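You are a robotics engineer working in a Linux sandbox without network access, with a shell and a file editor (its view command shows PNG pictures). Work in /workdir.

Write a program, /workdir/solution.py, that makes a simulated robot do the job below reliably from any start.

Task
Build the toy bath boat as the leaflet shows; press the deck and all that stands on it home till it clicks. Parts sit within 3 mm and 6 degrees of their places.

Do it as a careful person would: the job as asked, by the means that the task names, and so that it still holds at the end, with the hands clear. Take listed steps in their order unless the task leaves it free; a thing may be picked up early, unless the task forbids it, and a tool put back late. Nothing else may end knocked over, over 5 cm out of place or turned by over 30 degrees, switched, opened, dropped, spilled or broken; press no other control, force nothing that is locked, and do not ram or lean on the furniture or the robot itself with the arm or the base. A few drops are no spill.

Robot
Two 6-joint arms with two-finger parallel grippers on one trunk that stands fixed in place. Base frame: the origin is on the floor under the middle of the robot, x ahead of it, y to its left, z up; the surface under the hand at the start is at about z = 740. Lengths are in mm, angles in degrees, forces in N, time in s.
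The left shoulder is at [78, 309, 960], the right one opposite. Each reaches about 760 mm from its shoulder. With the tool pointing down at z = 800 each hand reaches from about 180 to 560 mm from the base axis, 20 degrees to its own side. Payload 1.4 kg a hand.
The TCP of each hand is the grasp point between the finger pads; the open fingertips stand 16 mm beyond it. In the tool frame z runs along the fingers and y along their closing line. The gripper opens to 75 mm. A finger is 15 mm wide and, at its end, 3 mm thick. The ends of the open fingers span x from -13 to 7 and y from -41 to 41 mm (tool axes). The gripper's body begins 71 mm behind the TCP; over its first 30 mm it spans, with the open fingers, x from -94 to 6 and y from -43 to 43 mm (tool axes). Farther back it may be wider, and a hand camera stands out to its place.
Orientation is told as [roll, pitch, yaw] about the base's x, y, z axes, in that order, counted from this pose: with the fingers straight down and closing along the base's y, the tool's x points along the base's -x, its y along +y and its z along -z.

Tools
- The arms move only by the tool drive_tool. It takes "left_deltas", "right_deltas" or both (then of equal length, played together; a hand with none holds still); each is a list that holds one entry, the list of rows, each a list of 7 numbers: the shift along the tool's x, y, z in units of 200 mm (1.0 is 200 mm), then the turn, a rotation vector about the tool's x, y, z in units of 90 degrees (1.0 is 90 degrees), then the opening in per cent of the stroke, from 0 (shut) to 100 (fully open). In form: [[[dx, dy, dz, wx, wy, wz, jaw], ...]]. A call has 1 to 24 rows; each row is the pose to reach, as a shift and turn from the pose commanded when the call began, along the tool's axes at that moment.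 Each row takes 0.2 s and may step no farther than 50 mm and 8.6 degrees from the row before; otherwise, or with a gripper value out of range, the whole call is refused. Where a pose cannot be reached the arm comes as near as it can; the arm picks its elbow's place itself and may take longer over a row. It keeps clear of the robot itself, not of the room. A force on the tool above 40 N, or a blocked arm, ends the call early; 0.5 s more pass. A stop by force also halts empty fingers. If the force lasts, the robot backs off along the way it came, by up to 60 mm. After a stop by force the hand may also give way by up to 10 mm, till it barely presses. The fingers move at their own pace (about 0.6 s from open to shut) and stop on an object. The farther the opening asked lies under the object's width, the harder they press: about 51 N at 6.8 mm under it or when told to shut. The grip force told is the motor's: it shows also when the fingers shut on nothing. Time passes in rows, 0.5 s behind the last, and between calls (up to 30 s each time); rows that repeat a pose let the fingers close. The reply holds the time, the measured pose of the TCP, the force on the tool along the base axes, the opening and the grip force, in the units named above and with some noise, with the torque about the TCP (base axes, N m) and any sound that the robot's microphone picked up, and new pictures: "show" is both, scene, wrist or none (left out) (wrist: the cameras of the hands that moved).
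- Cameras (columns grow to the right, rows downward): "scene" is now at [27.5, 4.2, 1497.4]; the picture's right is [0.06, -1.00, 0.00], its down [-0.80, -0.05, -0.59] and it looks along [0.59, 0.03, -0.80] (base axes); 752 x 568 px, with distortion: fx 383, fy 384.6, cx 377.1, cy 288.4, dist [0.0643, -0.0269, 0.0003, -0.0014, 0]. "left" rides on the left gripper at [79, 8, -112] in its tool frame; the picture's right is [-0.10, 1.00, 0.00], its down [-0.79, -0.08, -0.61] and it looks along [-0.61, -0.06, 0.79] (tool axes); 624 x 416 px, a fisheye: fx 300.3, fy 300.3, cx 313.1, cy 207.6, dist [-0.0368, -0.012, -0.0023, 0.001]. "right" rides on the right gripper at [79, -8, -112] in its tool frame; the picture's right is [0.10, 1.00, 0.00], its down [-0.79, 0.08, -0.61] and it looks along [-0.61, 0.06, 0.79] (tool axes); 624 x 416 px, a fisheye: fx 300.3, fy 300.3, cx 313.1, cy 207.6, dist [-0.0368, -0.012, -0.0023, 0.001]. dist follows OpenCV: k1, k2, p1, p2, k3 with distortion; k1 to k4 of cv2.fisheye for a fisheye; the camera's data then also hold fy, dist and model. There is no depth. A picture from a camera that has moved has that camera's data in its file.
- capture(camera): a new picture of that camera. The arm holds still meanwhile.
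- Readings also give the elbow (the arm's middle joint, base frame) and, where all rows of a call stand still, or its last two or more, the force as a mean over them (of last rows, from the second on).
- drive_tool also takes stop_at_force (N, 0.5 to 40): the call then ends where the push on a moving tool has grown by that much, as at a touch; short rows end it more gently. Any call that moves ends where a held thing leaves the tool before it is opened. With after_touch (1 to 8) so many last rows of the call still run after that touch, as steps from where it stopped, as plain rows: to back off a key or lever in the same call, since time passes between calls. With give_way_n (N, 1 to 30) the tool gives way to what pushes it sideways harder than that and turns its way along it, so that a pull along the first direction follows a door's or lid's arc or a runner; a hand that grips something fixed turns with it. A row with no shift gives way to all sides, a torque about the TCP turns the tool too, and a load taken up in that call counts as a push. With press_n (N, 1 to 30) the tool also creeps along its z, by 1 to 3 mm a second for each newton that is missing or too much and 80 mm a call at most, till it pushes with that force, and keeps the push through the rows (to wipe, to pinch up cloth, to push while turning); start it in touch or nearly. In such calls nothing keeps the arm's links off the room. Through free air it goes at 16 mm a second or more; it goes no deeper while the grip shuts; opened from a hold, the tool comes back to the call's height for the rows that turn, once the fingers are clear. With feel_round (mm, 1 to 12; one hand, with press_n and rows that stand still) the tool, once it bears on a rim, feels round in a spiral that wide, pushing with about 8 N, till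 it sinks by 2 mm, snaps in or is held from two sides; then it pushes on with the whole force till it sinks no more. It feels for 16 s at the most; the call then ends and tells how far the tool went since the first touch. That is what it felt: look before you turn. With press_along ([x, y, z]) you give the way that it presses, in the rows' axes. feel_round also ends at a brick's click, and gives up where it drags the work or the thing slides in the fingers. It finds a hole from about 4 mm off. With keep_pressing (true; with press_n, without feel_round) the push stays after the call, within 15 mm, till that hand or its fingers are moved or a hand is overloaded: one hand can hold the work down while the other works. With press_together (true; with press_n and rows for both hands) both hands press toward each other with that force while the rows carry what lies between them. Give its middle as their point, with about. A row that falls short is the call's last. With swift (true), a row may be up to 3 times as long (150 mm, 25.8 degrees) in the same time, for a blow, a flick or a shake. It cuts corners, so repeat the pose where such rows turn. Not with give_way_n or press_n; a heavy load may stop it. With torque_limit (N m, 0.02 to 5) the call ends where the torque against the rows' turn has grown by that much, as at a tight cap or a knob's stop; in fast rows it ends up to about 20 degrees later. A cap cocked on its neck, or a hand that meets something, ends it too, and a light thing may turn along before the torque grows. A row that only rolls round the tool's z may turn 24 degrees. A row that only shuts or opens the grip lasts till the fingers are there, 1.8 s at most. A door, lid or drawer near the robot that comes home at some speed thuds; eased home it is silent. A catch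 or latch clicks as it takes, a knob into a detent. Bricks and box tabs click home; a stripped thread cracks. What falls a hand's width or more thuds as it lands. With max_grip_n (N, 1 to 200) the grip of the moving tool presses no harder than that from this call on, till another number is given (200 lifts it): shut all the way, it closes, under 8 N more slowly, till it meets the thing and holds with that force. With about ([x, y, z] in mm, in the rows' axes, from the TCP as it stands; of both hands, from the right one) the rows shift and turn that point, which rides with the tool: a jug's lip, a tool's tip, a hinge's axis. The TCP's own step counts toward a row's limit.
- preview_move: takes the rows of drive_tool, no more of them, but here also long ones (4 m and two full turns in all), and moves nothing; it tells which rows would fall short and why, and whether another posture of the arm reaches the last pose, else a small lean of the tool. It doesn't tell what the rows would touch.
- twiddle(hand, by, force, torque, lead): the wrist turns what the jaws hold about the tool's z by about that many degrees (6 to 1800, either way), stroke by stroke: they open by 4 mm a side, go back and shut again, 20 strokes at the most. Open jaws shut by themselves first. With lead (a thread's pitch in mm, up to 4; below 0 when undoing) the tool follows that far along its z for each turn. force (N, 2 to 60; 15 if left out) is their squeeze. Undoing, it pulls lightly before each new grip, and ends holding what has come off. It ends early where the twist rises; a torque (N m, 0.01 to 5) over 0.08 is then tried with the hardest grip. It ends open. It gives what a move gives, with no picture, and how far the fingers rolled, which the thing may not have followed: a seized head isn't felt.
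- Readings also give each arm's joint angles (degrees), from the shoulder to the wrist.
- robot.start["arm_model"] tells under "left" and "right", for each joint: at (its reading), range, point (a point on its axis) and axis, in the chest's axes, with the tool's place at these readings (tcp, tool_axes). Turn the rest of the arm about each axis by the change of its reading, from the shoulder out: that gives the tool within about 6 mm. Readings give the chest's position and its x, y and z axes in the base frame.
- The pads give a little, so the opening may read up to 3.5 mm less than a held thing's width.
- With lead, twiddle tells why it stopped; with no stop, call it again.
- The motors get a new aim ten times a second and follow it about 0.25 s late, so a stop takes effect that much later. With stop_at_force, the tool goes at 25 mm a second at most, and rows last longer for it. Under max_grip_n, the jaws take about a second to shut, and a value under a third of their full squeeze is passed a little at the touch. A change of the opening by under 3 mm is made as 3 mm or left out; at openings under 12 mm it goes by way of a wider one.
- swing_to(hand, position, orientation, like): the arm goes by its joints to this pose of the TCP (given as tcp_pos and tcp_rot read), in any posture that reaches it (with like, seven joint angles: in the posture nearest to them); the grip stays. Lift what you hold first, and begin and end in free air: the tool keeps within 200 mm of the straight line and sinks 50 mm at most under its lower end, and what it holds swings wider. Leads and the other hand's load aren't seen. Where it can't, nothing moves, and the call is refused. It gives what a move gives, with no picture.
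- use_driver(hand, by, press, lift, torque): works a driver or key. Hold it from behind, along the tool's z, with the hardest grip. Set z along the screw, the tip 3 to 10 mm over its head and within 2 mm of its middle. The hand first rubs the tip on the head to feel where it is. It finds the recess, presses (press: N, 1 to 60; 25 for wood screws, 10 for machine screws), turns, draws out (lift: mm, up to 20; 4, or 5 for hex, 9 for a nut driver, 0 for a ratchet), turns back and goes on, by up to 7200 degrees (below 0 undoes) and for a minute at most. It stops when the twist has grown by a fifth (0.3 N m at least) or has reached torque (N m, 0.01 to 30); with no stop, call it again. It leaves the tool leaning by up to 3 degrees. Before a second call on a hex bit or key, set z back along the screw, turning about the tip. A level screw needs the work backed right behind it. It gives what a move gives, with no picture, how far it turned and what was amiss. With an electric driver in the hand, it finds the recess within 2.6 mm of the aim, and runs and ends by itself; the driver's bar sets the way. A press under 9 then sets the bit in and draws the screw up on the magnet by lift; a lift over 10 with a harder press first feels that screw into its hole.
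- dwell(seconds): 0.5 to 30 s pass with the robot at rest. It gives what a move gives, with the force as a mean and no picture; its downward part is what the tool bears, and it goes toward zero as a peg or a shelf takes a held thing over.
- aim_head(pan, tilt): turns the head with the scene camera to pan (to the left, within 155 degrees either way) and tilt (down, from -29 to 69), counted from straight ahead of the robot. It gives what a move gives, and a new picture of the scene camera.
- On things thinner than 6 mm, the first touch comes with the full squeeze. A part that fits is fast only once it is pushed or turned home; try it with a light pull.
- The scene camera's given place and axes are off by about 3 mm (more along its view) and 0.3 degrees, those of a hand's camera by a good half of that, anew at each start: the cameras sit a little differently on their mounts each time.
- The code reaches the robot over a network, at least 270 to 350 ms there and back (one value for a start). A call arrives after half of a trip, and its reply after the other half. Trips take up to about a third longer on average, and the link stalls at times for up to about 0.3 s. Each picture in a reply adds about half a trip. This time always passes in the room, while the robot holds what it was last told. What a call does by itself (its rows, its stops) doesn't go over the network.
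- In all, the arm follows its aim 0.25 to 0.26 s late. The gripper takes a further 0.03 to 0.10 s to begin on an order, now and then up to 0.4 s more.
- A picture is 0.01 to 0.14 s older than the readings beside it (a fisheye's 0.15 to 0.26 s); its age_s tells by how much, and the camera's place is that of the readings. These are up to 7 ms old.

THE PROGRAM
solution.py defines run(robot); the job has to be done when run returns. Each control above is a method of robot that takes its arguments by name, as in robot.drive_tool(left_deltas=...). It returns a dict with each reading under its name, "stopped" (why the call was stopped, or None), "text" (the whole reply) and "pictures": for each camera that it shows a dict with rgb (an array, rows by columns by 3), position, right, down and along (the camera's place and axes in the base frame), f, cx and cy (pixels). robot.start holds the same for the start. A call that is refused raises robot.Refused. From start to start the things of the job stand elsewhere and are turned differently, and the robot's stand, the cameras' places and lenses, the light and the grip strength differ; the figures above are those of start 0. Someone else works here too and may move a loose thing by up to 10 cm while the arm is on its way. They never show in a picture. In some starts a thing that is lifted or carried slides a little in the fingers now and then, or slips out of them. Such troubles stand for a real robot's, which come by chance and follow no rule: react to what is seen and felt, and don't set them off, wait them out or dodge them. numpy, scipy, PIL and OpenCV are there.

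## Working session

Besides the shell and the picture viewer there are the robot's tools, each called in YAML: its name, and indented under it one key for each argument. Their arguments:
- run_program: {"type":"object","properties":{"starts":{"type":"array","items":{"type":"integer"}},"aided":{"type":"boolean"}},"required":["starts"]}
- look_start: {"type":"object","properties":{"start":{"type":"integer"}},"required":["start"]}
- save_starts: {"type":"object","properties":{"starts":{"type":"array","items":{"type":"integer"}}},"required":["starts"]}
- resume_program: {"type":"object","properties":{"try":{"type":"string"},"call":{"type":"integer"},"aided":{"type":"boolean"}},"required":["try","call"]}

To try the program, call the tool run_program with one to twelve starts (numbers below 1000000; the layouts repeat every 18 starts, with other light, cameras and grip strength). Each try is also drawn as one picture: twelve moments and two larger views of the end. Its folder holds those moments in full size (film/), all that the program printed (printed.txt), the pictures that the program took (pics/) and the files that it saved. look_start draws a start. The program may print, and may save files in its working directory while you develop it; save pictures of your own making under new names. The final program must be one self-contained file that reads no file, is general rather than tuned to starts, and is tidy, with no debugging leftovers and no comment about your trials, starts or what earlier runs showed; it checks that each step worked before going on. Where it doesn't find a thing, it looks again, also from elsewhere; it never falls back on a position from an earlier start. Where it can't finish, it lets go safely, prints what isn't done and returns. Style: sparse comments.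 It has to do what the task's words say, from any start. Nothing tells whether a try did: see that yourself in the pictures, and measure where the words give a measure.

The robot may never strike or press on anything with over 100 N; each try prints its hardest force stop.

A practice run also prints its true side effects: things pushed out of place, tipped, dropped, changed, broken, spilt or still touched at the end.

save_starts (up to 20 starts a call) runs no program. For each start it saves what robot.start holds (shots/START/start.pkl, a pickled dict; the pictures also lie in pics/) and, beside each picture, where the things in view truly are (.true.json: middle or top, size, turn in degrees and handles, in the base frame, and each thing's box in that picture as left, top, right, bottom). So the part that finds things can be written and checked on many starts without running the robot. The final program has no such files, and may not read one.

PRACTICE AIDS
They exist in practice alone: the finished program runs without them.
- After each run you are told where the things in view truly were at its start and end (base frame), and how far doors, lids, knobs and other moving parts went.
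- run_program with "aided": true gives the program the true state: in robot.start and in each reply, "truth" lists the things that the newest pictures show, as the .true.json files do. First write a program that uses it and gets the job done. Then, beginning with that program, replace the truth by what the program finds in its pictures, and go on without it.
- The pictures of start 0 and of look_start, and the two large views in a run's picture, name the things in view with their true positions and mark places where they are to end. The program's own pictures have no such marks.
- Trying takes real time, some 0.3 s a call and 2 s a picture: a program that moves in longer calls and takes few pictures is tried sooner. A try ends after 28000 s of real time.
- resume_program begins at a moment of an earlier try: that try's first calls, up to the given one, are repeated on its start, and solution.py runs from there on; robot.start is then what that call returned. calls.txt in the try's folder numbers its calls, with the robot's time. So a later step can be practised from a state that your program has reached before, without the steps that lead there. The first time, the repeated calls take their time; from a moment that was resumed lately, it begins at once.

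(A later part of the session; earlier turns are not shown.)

```bash
cd /workdir; ls; wc -l src/*; cat build.py
```

```text
build.py
dev
pics
runs
shots
solution.py
src
start0
  159 src/a_geometry.py
  216 src/b_shapes.py
  304 src/c_vision.py
  127 src/d_arm.py
  147 src/e_parts.py
  176 src/f_find.py
  204 src/g_rig.py
  187 src/h_plan.py
   92 src/i_scout.py
  264 src/j_job.py
 1876 total
import glob,sys
s=''.join(open(f).read() for f in sorted(glob.glob('/workdir/src/[a-z]_*.py')))
for a in sys.argv[1:]: s+='\n\n'+(open(f'/workdir/dev/{a}.py').read() if '=' not in a else a)
open('/workdir/solution.py','w').write(s); compile(s,'s','exec'); print(len(s.split('\n')),'lines')
```

```bash
cd /workdir; cat src/a_* src/b_* src/c_*
```

```text
"""Builds the toy bath boat: finds the parts by fitting their shapes to the pictures and presses them home in the leaflet's order."""
import collections
import copy
import functools
import itertools

import cv2
import numpy as np
from scipy.spatial import ConvexHull
from scipy.spatial.transform import Rotation

TABLE = 740.0
HANDS = ("left", "right")
UP = np.array([0.0, 0.0, 1.0])
TOOL_DOWN = np.diag([-1.0, 1.0, -1.0])


# ---------------------------------------------------------------- geometry

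def rot(axis, degrees):
    c, s = np.cos(np.radians(degrees)), np.sin(np.radians(degrees))
    i, j = {"x": (1, 2), "y": (2, 0), "z": (0, 1)}[axis]
    R = np.eye(3)
    R[i, i], R[i, j], R[j, i], R[j, j] = c, -s, s, c
    return R


def pose(p=(0, 0, 0), R=None):
    T = np.eye(4)
    T[:3, 3] = p
    if R is not None:
        T[:3, :3] = R
    return T


def inv(T):
    return pose(-T[:3, :3].T @ T[:3, 3], T[:3, :3].T)


def apply(T, X):
    return np.asarray(X, float) @ T[:3, :3].T + T[:3, 3]


def unit(v):
    return v / (np.linalg.norm(v, axis=-1, keepdims=True) + 1e-12)


def turn(w):
    return Rotation.from_rotvec(w).as_matrix()


def rotvec(R):
    return Rotation.from_matrix(R).as_rotvec()


def nudge(T, d):
    """Shifts T by d[:3] and turns it about its own origin by d[3:], both in the parent's axes."""
    return pose(T[:3, 3] + d[:3], turn(d[3:]) @ T[:3, :3])


def gap(A, B):
    """The nudge that takes B to A."""
    return np.r_[A[:3, 3] - B[:3, 3], rotvec(A[:3, :3] @ B[:3, :3].T)]


def shifted(T, d):
    return pose(T[:3, 3] + d, T[:3, :3])


def heading(v):
    return np.degrees(np.arctan2(v[1], v[0]))


def wrap(a, period=360.0):
    return (a + period / 2) % period - period / 2


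def angle(a, b):
    return np.degrees(np.arccos(np.clip(unit(a) @ unit(b), -1, 1)))


def aligning(a, b):
    """The shortest turn that takes direction a to direction b."""
    axis = np.cross(a, b)
    return turn(unit(axis if np.linalg.norm(axis) > 1e-6 else np.cross(a, [0.6, 0.8, 0.01])) * np.radians(angle(a, b)))


def ramp(x, zero, one):
    return np.clip((x - zero) / (one - zero), 0, 1)


def spread(*sigmas):
    """Covariance from three standard deviations in mm and three in degrees."""
    return np.diag(np.r_[sigmas[:3], np.radians(sigmas[3:])] ** 2)


def lever(r):
    """Takes a small shift and turn of one point of a body to those of the point r from it."""
    A = np.eye(6)
    A[:3, 3:] = np.cross(np.eye(3), r).T
    return A


def between(A, B, mm, degrees):
    """Poses in even steps from A (left out) to B."""
    d = gap(B, A)
    n = int(np.ceil(max(np.linalg.norm(d[:3]) / mm, np.degrees(np.linalg.norm(d[3:])) / degrees, 1e-6)))
    return [nudge(A, d * (k + 1) / n) for k in range(n)]


class Lens:
    def __init__(self, picture):
        self.f = np.array([picture["f"], picture.get("fy", picture["f"])])
        self.c = np.array([picture["cx"], picture["cy"]])
        self.k = np.r_[picture.get("dist", []), np.zeros(5)][:5]
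        self.fisheye = picture.get("model") == "fisheye"

    def _stretch(self, t2):
        k = self.k
        return 1 + t2 * (k[0] + t2 * (k[1] + t2 * (k[2] + t2 * k[3])))

    def _distort(self, x, y):
        k, r2 = self.k, np.minimum(x * x + y * y, 2.6)
        g = 1 + r2 * (k[0] + r2 * (k[1] + r2 * k[4]))
        return np.stack([x * g + 2 * k[2] * x * y + k[3] * (r2 + 2 * x * x),
                         y * g + 2 * k[3] * x * y + k[2] * (r2 + 2 * y * y)], -1)

    def project(self, X):
        if self.fisheye:
            r = np.hypot(X[..., 0], X[..., 1]) + 1e-9
            t = np.arctan2(r, X[..., 2])
            xy = X[..., :2] * (t * self._stretch(np.minimum(t * t, 2.0)) / r)[..., None]
        else:
            z = np.maximum(X[..., 2], 1.0)
            xy = self._distort(X[..., 0] / z, X[..., 1] / z)
        return xy * self.f + self.c

    def rays(self, uv):
        xy = (np.asarray(uv, float) - self.c) / self.f
        if self.fisheye:
            r = np.hypot(xy[..., 0], xy[..., 1]) + 1e-9
            t = r
            for _ in range(6):
                t = r / self._stretch(np.minimum(t * t, 2.0))
            return np.concatenate([xy * (np.sin(t) / r)[..., None], np.cos(t)[..., None]], -1)
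        n = xy
        for _ in range(8):
            n = n + xy - self._distort(n[..., 0], n[..., 1])
        return unit(np.concatenate([n, np.ones_like(n[..., :1])], -1))

    def slope(self, X):
        """Pixels per mm along the camera's axes, N x 2 x 3."""
        return np.stack([self.project(X + e * 0.05) - self.project(X - e * 0.05) for e in np.eye(3)], -1) * 10


def camera_pose(picture):
    u, _, vt = np.linalg.svd(np.array([picture["right"], picture["down"], picture["along"]], float).T)
    return pose(picture["position"], u @ vt)


# ---------------------------------------------------------------- shapes

def prism(outline, z0, z1):
    return np.array([(x, y, z) for z in (z0, z1) for x, y in outline], float)


def box(x0, x1, y0, y1, z0, z1):
    return prism([(x0, y0), (x1, y0), (x1, y1), (x0, y1)], z0, z1)


def lathe(profile, x=0.0, y=0.0, sides=24):
    a = np.arange(sides) * 2 * np.pi / sides
    return np.concatenate([np.c_[x + r * np.cos(a), y + r * np.sin(a), np.full(sides, z)] for r, z in profile])


def peg(x, y, r, z0, z1, bevel):
    return lathe([(r, z0), (r, z1 - bevel), (r - bevel, z1)], x, y, 16)


def plug(x, a, b, z0, z1, bevel):
    return np.r_[box(x - a, x + a, -b, b, z0, z1 - bevel),
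                 box(x - a + bevel, x + a - bevel, bevel - b, b - bevel, z1, z1)[:4]]


def soft_box(a, b, z0, z1, r, r_low=None):
    points = []
    for z, sign, rz in ((z0, -1, r if r_low is None else r_low), (z1, 1, r)):
        for e in np.radians([0, 30, 60, 90]):
            for k, (sx, sy) in enumerate(((1, 1), (-1, 1), (-1, -1), (1, -1))):
                for t in np.radians(90 * k + np.array([0, 30, 60, 90])):
                    out = r - rz + rz * np.cos(e)
                    points.append((sx * (a - r) + out * np.cos(t), sy * (b - r) + out * np.sin(t),
                                   z + sign * rz * (np.sin(e) - 1)))
    return np.array(points)


def inset(outline, d):
    P = np.array(outline, float)
    n = unit(np.roll(P, -1, 0) - P) @ [[0, 1], [-1, 0]]
    m = np.roll(n, 1, 0)
    return P + d * (n + m) / (1 + (n * m).sum(1))[:, None]


def across(points):
    return points[:, [0, 2, 1]]


class Shape:
    """A union of convex solids, each with its paint, and points sampled along their edges."""

    def __init__(self, solids, step=1.5):
        self.solids = solids
        self.planes, self.balls, volumes, rows, first = [], [], [], [], 0
        for index, (points, _) in enumerate(solids):
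            hull = ConvexHull(points)
            eq = hull.equations
            self.planes.append(eq[np.unique(eq.round(4), axis=0, return_index=True)[1]])
            volumes.append(hull.volume)
            middle = (points.min(0) + points.max(0)) / 2
            self.balls.append(np.r_[middle, np.linalg.norm(points - middle, axis=1).max()])
            for f, (corners, neighbours) in enumerate(zip(hull.simplices, hull.neighbors)):
                for k, g in enumerate(neighbours):
                    i, j = np.delete(corners, k)
                    if g > f and eq[f, :3] @ eq[g, :3] < 0.9995:
                        n = max(1, int(round(np.linalg.norm(points[i] - points[j]) / step)))
                        rows += [(index, first + i, first + j, (m + 0.5) / n, *eq[f, :3], *eq[g, :3]) for m in range(n)]
            first += len(points)
        rows = np.array(rows)
        self.balls = np.array(self.balls)
        self.corners = np.concatenate([points for points, _ in solids])
        self.paints = np.array([PAINTS.index(paint) for _, paint in solids])
        self.owner, self.ends, self.along = rows[:, 0].astype(int), rows[:, 1:3].astype(int), rows[:, 3:4]
        a, b = self.corners[self.ends[:, 0]], self.corners[self.ends[:, 1]]
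        self.points, self.tangents = a + (b - a) * self.along, unit(b - a)
        self.faces = rows[:, 4:].reshape(-1, 2, 3)
        self.sharp = (self.faces[:, 0] * self.faces[:, 1]).sum(1) < 0.4
        self.low, self.high = self.corners.min(0), self.corners.max(0)
        self.middle = (self.low + self.high) / 2
        self.radius = np.linalg.norm(self.corners - self.middle, axis=1).max()
        self.boxes = [(points.min(0), points.max(0)) for points, _ in solids]
        self.centre = np.average(self.balls[:, :3], 0, volumes)
        wrapping = ConvexHull(self.corners)
        self.extremes, self.facets, self.area = self.corners[wrapping.vertices], wrapping.equations, wrapping.area / 4
        probes = np.r_[self.extremes, self.corners, self.points]
        self.probes = probes[np.unique(np.floor(probes / 2.5), axis=0, return_index=True)[1]]

    def cast(self, origin, rays):
        """Depth, paint and surface normal where each ray first meets the shape."""
        depth, paint, normal = np.full(len(rays), np.inf), np.zeros(len(rays), int), np.zeros((len(rays), 3))
        to = self.middle - origin
        toward = np.flatnonzero(to @ to - np.maximum(rays @ to, 0) ** 2 < self.radius ** 2 + 0.1)
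        to = self.balls[:, :3] - origin
        near = (to * to).sum(1) - np.maximum(rays[toward] @ to.T, 0) ** 2 < self.balls[:, 3] ** 2 + 0.1
        for index in np.flatnonzero(near.any(0)):
            which, planes = toward[near[:, index]], self.planes[index]
            rate = rays[which] @ planes[:, :3].T
            rate[rate == 0] = 1e-12
            t = -(planes[:, :3] @ origin + planes[:, 3]) / rate
            entries = np.where(rate < 0, t, -np.inf)
            face = entries.argmax(1)
            enter = entries[np.arange(len(which)), face]
            hit = (enter < np.where(rate > 0, t, np.inf).min(1)) & (enter > 0) & (enter < depth[which])
            which = which[hit]
            depth[which], paint[which], normal[which] = enter[hit], self.paints[index], planes[face[hit], :3]
        return depth, paint, normal

    def toppled(self, R):
        """How the shape comes to rest when it is set down so turned."""
        down, heights = -R[2], -(self.facets[:, :3] @ self.centre + self.facets[:, 3])
        for _ in range(12):
            down = self.facets[(self.facets[:, :3] @ down / heights).argmax(), :3]
        return aligning(R @ down, -UP) @ R

    def distance(self, X, limit):
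        """How far the nearest of the points is from the shape (below zero inside), up to the limit."""
        X = X[((X > self.low - limit) & (X < self.high + limit)).all(1)]
        for planes, (low, high) in zip(self.planes, self.boxes) if len(X) else ():
            near = X[((X > low - limit) & (X < high + limit)).all(1)]
            if len(near):
                limit = min(limit, (near @ planes[:, :3].T + planes[:, 3]).max(1).min())
        return limit


# Colours as seen when the table is scaled to (1, 1, 1).
COLOURS = {
    "table": (0.93, 0.93, 0.93), "red": (1.0, 0.32, 0.29), "beige": (1.25, 0.98, 0.58), "white": (1.42, 1.4, 1.37),
    "black": (0.36, 0.36, 0.34), "green": (0.31, 0.7, 0.38), "blue": (0.38, 0.6, 0.98), "yellow": (1.45, 1.18, 0.38),
    "orange": (1.25, 0.68, 0.35), "steel": (0.92, 0.92, 0.9), "wood": (1.1, 0.82, 0.55), "finger": (0.44, 0.43, 0.42),
    "glass": (0.3, 0.37, 0.5),
}
PAINTS = list(COLOURS)


def clearance(a, A, b, B, limit):
    """The gap between shape a at pose A and shape b at pose B, up to the limit."""
    T = inv(A) @ B
    if np.linalg.norm(apply(T, b.middle) - a.middle) > a.radius + b.radius + limit:
        return limit
    return b.distance(apply(inv(T), a.probes), a.distance(apply(T, b.probes), limit))


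def painted(paint, *solids):
    return [(points, paint) for points in solids]


HULL_OUTLINE = np.array([(-102.3, -19.8), (-94.4, -29), (43.2, -29), (78.5, -18.9), (103.4, 0),
                         (78.5, 18.9), (43.2, 29), (-94.4, 29), (-102.3, 19.8)])


def hull_solids():
    outer, inner = HULL_OUTLINE, inset(HULL_OUTLINE, 2.9)
    solids = [prism(outer, 0, 3)]
    solids += [prism([outer[i - 1], outer[i], inner[i], inner[i - 1]], 0, 40) for i in (0, 1, 3, 4, 5, 6, 8)]
    for s, aft, fore in ((-1, 1, 2), (1, 7, 6)):
        solids += [prism([outer[i], inner[i], (x, 26.1 * s), (x, 29 * s)], 0, 40) for i, x in ((aft, -17.9), (fore, -10.3))]
        solids += [box(-17.9, -10.3, 26.1 * s, 29 * s, 0, 26.1), box(7.2, 49.2, 11.9 * s, 14.4 * s, 0, 9.6),
                   box(28.2 + 21 * s, 28.2 + 23.5 * s, -14.4, 14.4, 0, 9.6)]
    return painted("red", *solids)


def axle_solids():
    solids = painted("steel", across(lathe([(2.5, -33), (2.5, 33)], sides=12)))
    for s in (-1, 1):
        solids += painted("green", across(lathe([(22, 36.9 * s), (22, 38.9 * s)])),
                          across(lathe([(8.7, 31 * s), (8.7, 44.8 * s)], sides=12)),
                          *[box(-26.9, 26.9, 31 * s, 44.8 * s, -0.9, 0.9) @ rot("y", 22.5 + 45 * k).T for k in range(4)])
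    return solids


def ring_solids():
    section = ((6.6, 1), (7.6, 0), (13.8, 0), (16, 2.2), (16, 6.8), (13.8, 9), (7.6, 9), (6.6, 8))
    return painted("orange", *[np.array([(r * np.cos(t), r * np.sin(t), z) for t in np.radians([a, a + 18]) for r, z in section])
                               for a in range(0, 360, 18)])


# Each part upright, its origin under its middle (the axle's on its axis), x toward the bow.
SHAPES = {name: Shape(solids) for name, solids in {
    "hull": hull_solids(),
    "ballast": painted("steel", box(-20, 20, -11, 11, 0, 18)),
    "axle": axle_solids(),
    "deck": painted("beige", prism(inset(HULL_OUTLINE, 3.8), 0, 8), prism(HULL_OUTLINE, 8, 12.4),
                    plug(-17.1, 33.2, 14.2, 11, 20.8, 1), peg(-79.5, 0, 5.7, 11, 33.6, 1), peg(72.4, 0, 2.9, 11, 23.4, 0.8),
                    peg(42.2, 16.1, 2.9, 11, 19.4, 0.8), peg(42.2, -16.1, 2.9, 11, 19.4, 0.8)),
    "bollard": painted("black", lathe([(6.3, 0), (6.3, 13)]), lathe([(7.5, 12), (7.5, 14.5), (5, 15.7), (2, 16)])),
    "ring": ring_solids(),
    "cabin": painted("white", soft_box(40, 20, 0, 27.9, 2.6, 1), peg(-28.2, 0, 4.9, 27, 36.1, 1),
                     peg(-4.1, 0, 4.9, 27, 36.1, 1), plug(24.2, 7.9, 12.1, 27, 35.8, 1))
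    + painted("glass", *[across(lathe([(4, -20.1), (4, 20.1)], x, 16.4, 16)) for x in (-27.2, -9.1, 9.1, 27.2)]),
    "stack": painted("yellow", lathe([(9, 0), (9, 29)])) + painted("black", lathe([(9, 29), (9, 40)])),
    "wheelhouse": painted("blue", soft_box(13, 18, 0, 25.5, 2.3, 1), plug(0, 7.5, 11.7, 24, 32, 1))
    + painted("glass", box(0, 13.1, -12.8, 12.8, 12.7, 21.3), box(-9, 9, -18.1, 18.1, 12.7, 21.3)),
    "roof": painted("red", soft_box(15, 22, 0, 10.4, 3.7, 1), peg(0, 0, 2.8, 9, 19, 0.8)),
    "beacon": painted("green", lathe([(7.5, 0)] + [(7.5 * np.cos(e), 10.5 + 7.5 * np.sin(e)) for e in np.radians(range(0, 81, 20))])),
    "mast": painted("white", lathe([(7, 0), (7, 16.9), (4.7, 19.9)]), lathe([(4.7, 5), (4.7, 80.2)]), peg(0, 0, 3.1, 79, 90, 0.8)),
    "pennant": painted("blue", lathe([(6, 0), (6, 19), (4, 21)]), across(prism([(-5, 1.5), (-5, 19.5), (-34.3, 10.6)], -0.8, 0.8))),
< truncated lines 356-377 >
...res

def _contrasts():
    """For each pair of paints, the mix of channels that steps by one between them and minds shading least."""
    colours = np.array(list(COLOURS.values()))
    table = np.zeros((len(colours), len(colours), 3))
    for i, a in enumerate(colours):
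        for j, b in enumerate(colours):
            d = a - b if np.abs(a - b).max() > 0.05 else 0.3 * a
            w = np.linalg.solve(0.004 * np.eye(3) + 0.06 * (np.outer(a, a) + np.outer(b, b)), d)
            table[i, j] = w / (w @ d)
    return table


CONTRASTS = _contrasts()
NEUTRAL = np.array([np.ptp(c) < 0.1 for c in COLOURS.values()])
STEEL, WHITE, BLACK, FINGER = (PAINTS.index(p) for p in ("steel", "white", "black", "finger"))
SEEN = 0.33


class Belief:
    """One Gaussian over all that is uncertain: the errors of arms and cameras and the poses of the parts."""

    def __init__(self):
        self.x, self.P = np.zeros(0), np.zeros((0, 0))

    def grow(self, cov):
        n, k = len(self.x), len(cov)
        self.x, self.P = np.pad(self.x, (0, k)), np.pad(self.P, (0, k))
        self.P[n:, n:] = cov
        return slice(n, n + k)

    def fade(self, slots, keep, cov):
        self.x[slots] *= keep
        self.P[slots] *= keep
        self.P[:, slots] *= keep
        self.P[slots, slots] += cov

    def links(self, frames):
        G = np.zeros((6 * len(frames), len(self.x)))
        for k, frame in enumerate(frames):
            G[6 * k:6 * k + 6, frame.slots] = frame.gain
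        return G

    def effect(self, frame, point):
        """How the belief shifts and turns, in the base's axes, a point that rides with a frame."""
        G = np.zeros((6, len(self.x)))
        for link in frame.chain():
            if link.belief:
                R = link.parent.world()[:3, :3] if link.parent else np.eye(3)
                G[:, link.slots] += lever(point - link.world()[:3, 3]) @ np.kron(np.eye(2), R) @ link.gain
        return G

    def tie(self, frame, T, cov):
        """Takes in that a frame lies at T in the base frame, within cov."""
        G = self.effect(frame, T[:3, 3])
        gain = self.P @ G.T @ np.linalg.inv(G @ self.P @ G.T + cov)
        self.x, self.P = self.x + gain @ gap(T, frame.world()), self.P - gain @ G @ self.P

    def doubt(self, view, body):
        """By how many pixels a body may lie off its expected place in a view (one standard deviation)."""
        middle, eye = apply(body.frame.world(), body.shape.middle), view.frame.world()
        G = view.lens.slope(apply(inv(eye), middle)) @ eye[:3, :3].T @ (self.effect(body.frame, middle) - self.effect(view.frame, middle))[:3]
        return np.sqrt(np.linalg.eigvalsh(G @ self.P @ G.T)[-1])

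    def adjust(self, outlines, scale, prior, rounds=2):
        """Moves the mean from the prior one so that the matched edges fit; returns the covariance that goes with it."""
        frames = list({id(f): f for o in outlines for f in o.body.frame.chain() + o.view.frame.chain() if f.belief}.values())
        if not frames:
            return self.P
        G = self.links(frames)
        PG = self.P @ G.T
        for _ in range(rounds):
            H, g = equations(outlines, frames, scale)
            gain = PG @ np.linalg.inv(np.eye(len(g)) + H @ G @ PG)
            self.x = prior + gain @ (H @ G @ (self.x - prior) - g)
        P = self.P - gain @ H @ PG.T
        return (P + P.T) / 2

    def fit(self, pairs, others=(), reaches=(6, 3, 2), prior=None):
        """Fits the edges of (view, body) pairs from coarse to fine."""
        prior = self.x.copy() if prior is None else prior
        bodies = list({id(b): b for b in [body for _, body in pairs] + list(others)}.values())
        for reach in reaches:
            outlines = [Outline(view, body, bodies) for view, body in pairs]
            for scale in (0.7, 0.4):
                P = self.adjust([outline.match(reach) for outline in outlines], scale * reach, prior)
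        return outlines, P

    def slide(self, shifts, prior):
        """Moves the mean so that each (outline, shift) shifts that far in its picture."""
        for outline, shift in shifts:
            outline.found = outline.view.project(outline.place()) + shift
            outline.weight = np.full(len(outline.points), min(3.0, 60.0 / len(outline.points)))
        widest = max(np.linalg.norm(shift) for _, shift in shifts)
        for scale in (2 + widest, 2 + widest / 3, 3):
            self.adjust([outline for outline, _ in shifts], scale, prior)


class Frame:
    """A pose in its parent's axes: a base pose, nudged by its share of the belief."""

    def __init__(self, base, parent=None, belief=None, slots=None):
        self.base, self.parent, self.belief, self.slots, self.gain = base, parent, belief, slots, np.eye(6)
        self._known = None

    @property
    def T(self):
        if not self.belief:
            return self.base
        d = self.gain @ self.belief.x[self.slots]
        key = d.tobytes() + self.base.tobytes()
        if not self._known or self._known[0] != key:
            self._known = key, nudge(self.base, d)
        return self._known[1]

    def world(self):
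        return self.T if self.parent is None else self.parent.world() @ self.T

    def chain(self):
        return [self] + (self.parent.chain() if self.parent else [])

    def reset(self, T, cov, parent=None):
        self.base, self.parent = T, parent
        self.belief.fade(self.slots, 0.0, cov)

    def loosen(self, cov):
        self.belief.fade(self.slots, 1.0, cov)

    def cov(self):
        return self.gain @ self.belief.P[self.slots, self.slots] @ self.gain.T


class Body:
    def __init__(self, shape, frame):
        self.shape, self.frame = shape, frame


class View:
    def __init__(self, picture, frame, blockers=()):
        self.lens, self.frame, self.blockers = Lens(picture), frame, list(blockers)
        rgb = picture["rgb"].astype(np.float32)
        self.size = np.array(rgb.shape[1::-1])
        self.image = cv2.GaussianBlur(rgb / self._table_colour(rgb), (0, 0), 0.6)
        self._slopes = {}

    def _table_colour(self, rgb):
        uv = np.stack(np.meshgrid(np.arange(4, self.size[0], 8), np.arange(4, self.size[1], 8)), -1).reshape(-1, 2)
        X = self.on_level(uv, TABLE)
        good = (np.abs(X[:, 0] - 480) < 280) & (np.abs(X[:, 1]) < 520) & self.shows(uv)
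        good &= np.isinf(self.cast(self.blockers, uv)[0])
        pixels = rgb[uv[:, 1], uv[:, 0]][good if good.sum() > 60 else slice(None)]
        grey = pixels[np.ptp(pixels, axis=1) < 0.22 * pixels.max(1)]
        return np.median(grey if len(grey) > 30 else pixels, axis=0) + np.float32(1e-3)

    def project(self, X):
        return self.lens.project(apply(inv(self.frame.world()), X))

    def shows(self, uv, margin=3):
        inside = (uv > margin).all(-1) & (uv < self.size - 1 - margin).all(-1)
        return inside & (np.linalg.norm(uv - self.lens.c, axis=-1) < 300 - margin if self.lens.fisheye else True)

    def on_level(self, uv, z):
        T = self.frame.world()
        rays = self.lens.rays(uv) @ T[:3, :3].T
        return T[:3, 3] + rays * ((z - T[2, 3]) / np.minimum(rays[..., 2], -1e-3))[..., None]

    def cast(self, bodies, uv):
        rays, eye = self.lens.rays(uv), self.frame.world()
        depth, paint, normal = np.full(len(uv), np.inf), np.zeros(len(uv), int), np.tile(UP, (len(uv), 1))
        for body in bodies:
            world = body.frame.world()
            T = inv(world) @ eye
            d, p, n = body.shape.cast(T[:3, 3], rays @ T[:3, :3].T)
            nearer = d < depth
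            depth[nearer], paint[nearer], normal[nearer] = d[nearer], p[nearer], n[nearer] @ world[:3, :3].T
        return depth, paint, normal

    def slopes(self, blur):
        if blur not in self._slopes:
            image = cv2.GaussianBlur(self.image, (0, 0), blur)
            gain = 2.5 * np.hypot(blur, 1.0) / 8
            self._slopes[blur] = np.concatenate([cv2.Sobel(image, -1, 1, 0), cv2.Sobel(image, -1, 0, 1)], -1) * gain
        return self._slopes[blur]


class Outline:
    """The edges of a body that a view should show, and where the picture has them."""

    def __init__(self, view, body, others=(), spacing=3.0):
        self.view, self.body = view, body
        shape, lens = body.shape, view.lens
        T = inv(view.frame.world()) @ body.frame.world()
        sight = unit(shape.points - inv(T)[:3, 3])
        facing = (shape.faces * sight[:, None]).sum(2) < 0
        index = np.flatnonzero((facing[:, 0] != facing[:, 1]) | (facing.all(1) & shape.sharp))
        X = apply(T, shape.points[index])
        uv = lens.project(X)
        tangent = lens.project(X + 0.1 * shape.tangents[index] @ T[:3, :3].T) - uv
        normal = unit(tangent) @ [[0, 1], [-1, 0]]
        outward = lens.project(X + 0.1 * shape.faces[index].sum(1) @ T[:3, :3].T) - uv
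        normal *= np.where((normal * outward).sum(1) < 0, -1, 1)[:, None]
        bodies = [body] + [b for b in view.blockers + list(others) if b is not body]
        keep = np.flatnonzero(view.shows(uv, 5) & (X[:, 2] > 0) & (np.linalg.norm(tangent, axis=1) > 0.02 * lens.f[0] / np.linalg.norm(X, axis=1)))
        far = np.linalg.norm(X[keep], axis=1)
        keep = keep[view.cast(bodies, uv[keep])[0] > far - 0.4]
        cells = np.c_[np.floor(uv[keep] / spacing), np.round(normal[keep] * 1.2)]
        keep = keep[np.unique(cells, axis=0, return_index=True)[1]]
        index, X, uv, normal = index[keep], X[keep], uv[keep], normal[keep]
        steps = np.array([-2.2, -0.5, 0.5, 2.2]) if lens.fisheye else np.array([-0.9, -0.3, 0.3, 0.9])
        depth, paint, faces = view.cast(bodies, (uv[:, None] + normal[:, None] * steps[:, None]).reshape(-1, 2))
        depth, paint, faces = depth.reshape(-1, 4), paint.reshape(-1, 4), faces.reshape(-1, 4, 3)
        inner, outer = paint[:, 1], paint[:, 2]
        same = inner == outer
        rise = faces[:, 1, 2] - faces[:, 2, 2]
        good = (paint[:, 0] == inner) & (paint[:, 3] == outer) & (~same | (np.abs(rise) > 0.6))
        good &= (outer != FINGER) | (inner == FINGER) | (depth[:, 2] > np.linalg.norm(X, axis=1))
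        good &= ~(np.isin(inner, (BLACK, FINGER)) & np.isin(outer, (BLACK, FINGER)))
        mix = CONTRASTS[inner, outer] * np.where(same, np.sign(rise), 1)[:, None]
        either = ((inner == STEEL) | (inner == WHITE) & (faces[:, 1, 2] < 0.6) & (outer == 0)) & NEUTRAL[outer]
        trust = np.where(same | either, 0.4, 1.0)
        self.index, self.normal, self.mix = index[good], normal[good], mix[good]
        self.either, self.trust, self.inner, self.outer = either[good], trust[good], inner[good], outer[good]
        self.points = shape.points[self.index]
        self.found, self.weight = uv[good], np.zeros(good.sum())

    def place(self):
        return apply(self.body.frame.world(), self.points)

    def errors(self):
        return ((self.view.project(self.place()) - self.found) * self.normal).sum(1)

    def match(self, reach):
        """Looks along each edge's normal for the step in colour that it should make."""
        if not len(self.points):
            return self
        uv = self.view.project(self.place())
        t = np.arange(-reach - 1.5, reach + 1.6, 0.5)
        side = self.normal @ [[0, 1], [-1, 0]]
        profile = 0
        for s in (-1.0, 0.0, 1.0):
            at = ((uv + s * side)[:, None] + self.normal[:, None] * t[:, None]).astype(np.float32)
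            profile = profile + cv2.remap(self.view.image, at, None, cv2.INTER_LINEAR, borderMode=cv2.BORDER_REPLICATE)
        signal = (profile * self.mix[:, None]).sum(2) / 3
        step, t = signal[:, :-4] - signal[:, 4:], t[2:-2]
        step = np.where(self.either[:, None], np.abs(step), step)
        peaks = (step[:, 1:-1] >= step[:, :-2]) & (step[:, 1:-1] > step[:, 2:])
        merit = np.where(peaks, np.minimum(step[:, 1:-1], 0.7) * np.exp(-0.7 * (t[1:-1] / reach) ** 2), -1)
        best, rows = merit.argmax(1) + 1, np.arange(len(uv))
        a, b, c = step[rows, best - 1], step[rows, best], step[rows, best + 1]
        offset = t[best] + 0.25 * np.clip((a - c) / np.minimum(a - 2 * b + c, -1e-9), -1, 1)
        self.found = uv + self.normal * offset[:, None]
        self.weight = self.trust * np.clip((b - 0.06) / 0.22, 0, 1) * (merit.max(1) > 0)
        return self

    def support(self, tolerance=1.0):
        """The share of the expected edges that the picture has."""
        if len(self.points) < 4:
            return 0.0
        return (self.weight * (np.abs(self.errors()) < tolerance)).sum() / self.trust.sum()

    def search(self, reach, blur=1.5):
        """The best shift of the whole outline in the picture, and how well it then fits."""
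        if len(self.points) < 4:
            return np.zeros(2), 0.0
        stride = 2 if blur >= 1.5 else 1
        reach = int(np.ceil(reach / stride)) * stride
        slopes = cv2.copyMakeBorder(self.view.slopes(blur), reach, reach, reach, reach, cv2.BORDER_CONSTANT)
        uv = np.clip(np.round(self.view.project(self.place())).astype(int), 0, self.view.size - 1)
        mixes = -(self.normal[:, :, None] * self.mix[:, None]).reshape(-1, 6).astype(np.float32)
        total = 0
        for (u, v), mix, either, trust in zip(uv, mixes, self.either, self.trust):
            step = slopes[v:v + 2 * reach + 1:stride, u:u + 2 * reach + 1:stride] @ mix
            total = total + trust * np.clip(np.abs(step) if either else step, -0.3, 0.6)
        v, u = np.unravel_index(total.argmax(), total.shape)
        return np.array([u, v]) * stride - reach, total.max() / self.trust.sum() / 0.6


def equations(outlines, frames, scale):
    """Normal equations of the edge errors for nudges of the frames."""
    H, g = np.zeros((6 * len(frames),) * 2), np.zeros(6 * len(frames))
    for outline in outlines:
        if not len(outline.points):
            continue
        X, eye = outline.place(), outline.view.frame.world()
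        local = apply(inv(eye), X)
        error = ((outline.view.lens.project(local) - outline.found) * outline.normal).sum(1)
        pull = (outline.view.lens.slope(local) * outline.normal[:, :, None]).sum(1) @ eye[:3, :3].T
        carriers, viewers = outline.body.frame.chain(), outline.view.frame.chain()
        columns, J = [], []
        for k, frame in enumerate(frames):
            sign = (frame in carriers) - (frame in viewers)
            if sign:
                R = frame.parent.world()[:3, :3] if frame.parent else np.eye(3)
                J.append(sign * np.c_[pull @ R, np.cross(X - frame.world()[:3, 3], pull) @ R])
                columns += range(6 * k, 6 * k + 6)
        if columns:
            J = np.hstack(J)
            weight = outline.weight / (1 + (error / scale) ** 2) ** 2 / (max(0.7, scale) ** 2 + len(X) / 300)
            H[np.ix_(columns, columns)] += J.T @ (J * weight[:, None])
            g[columns] += J.T @ (weight * error)
    return H, g
```

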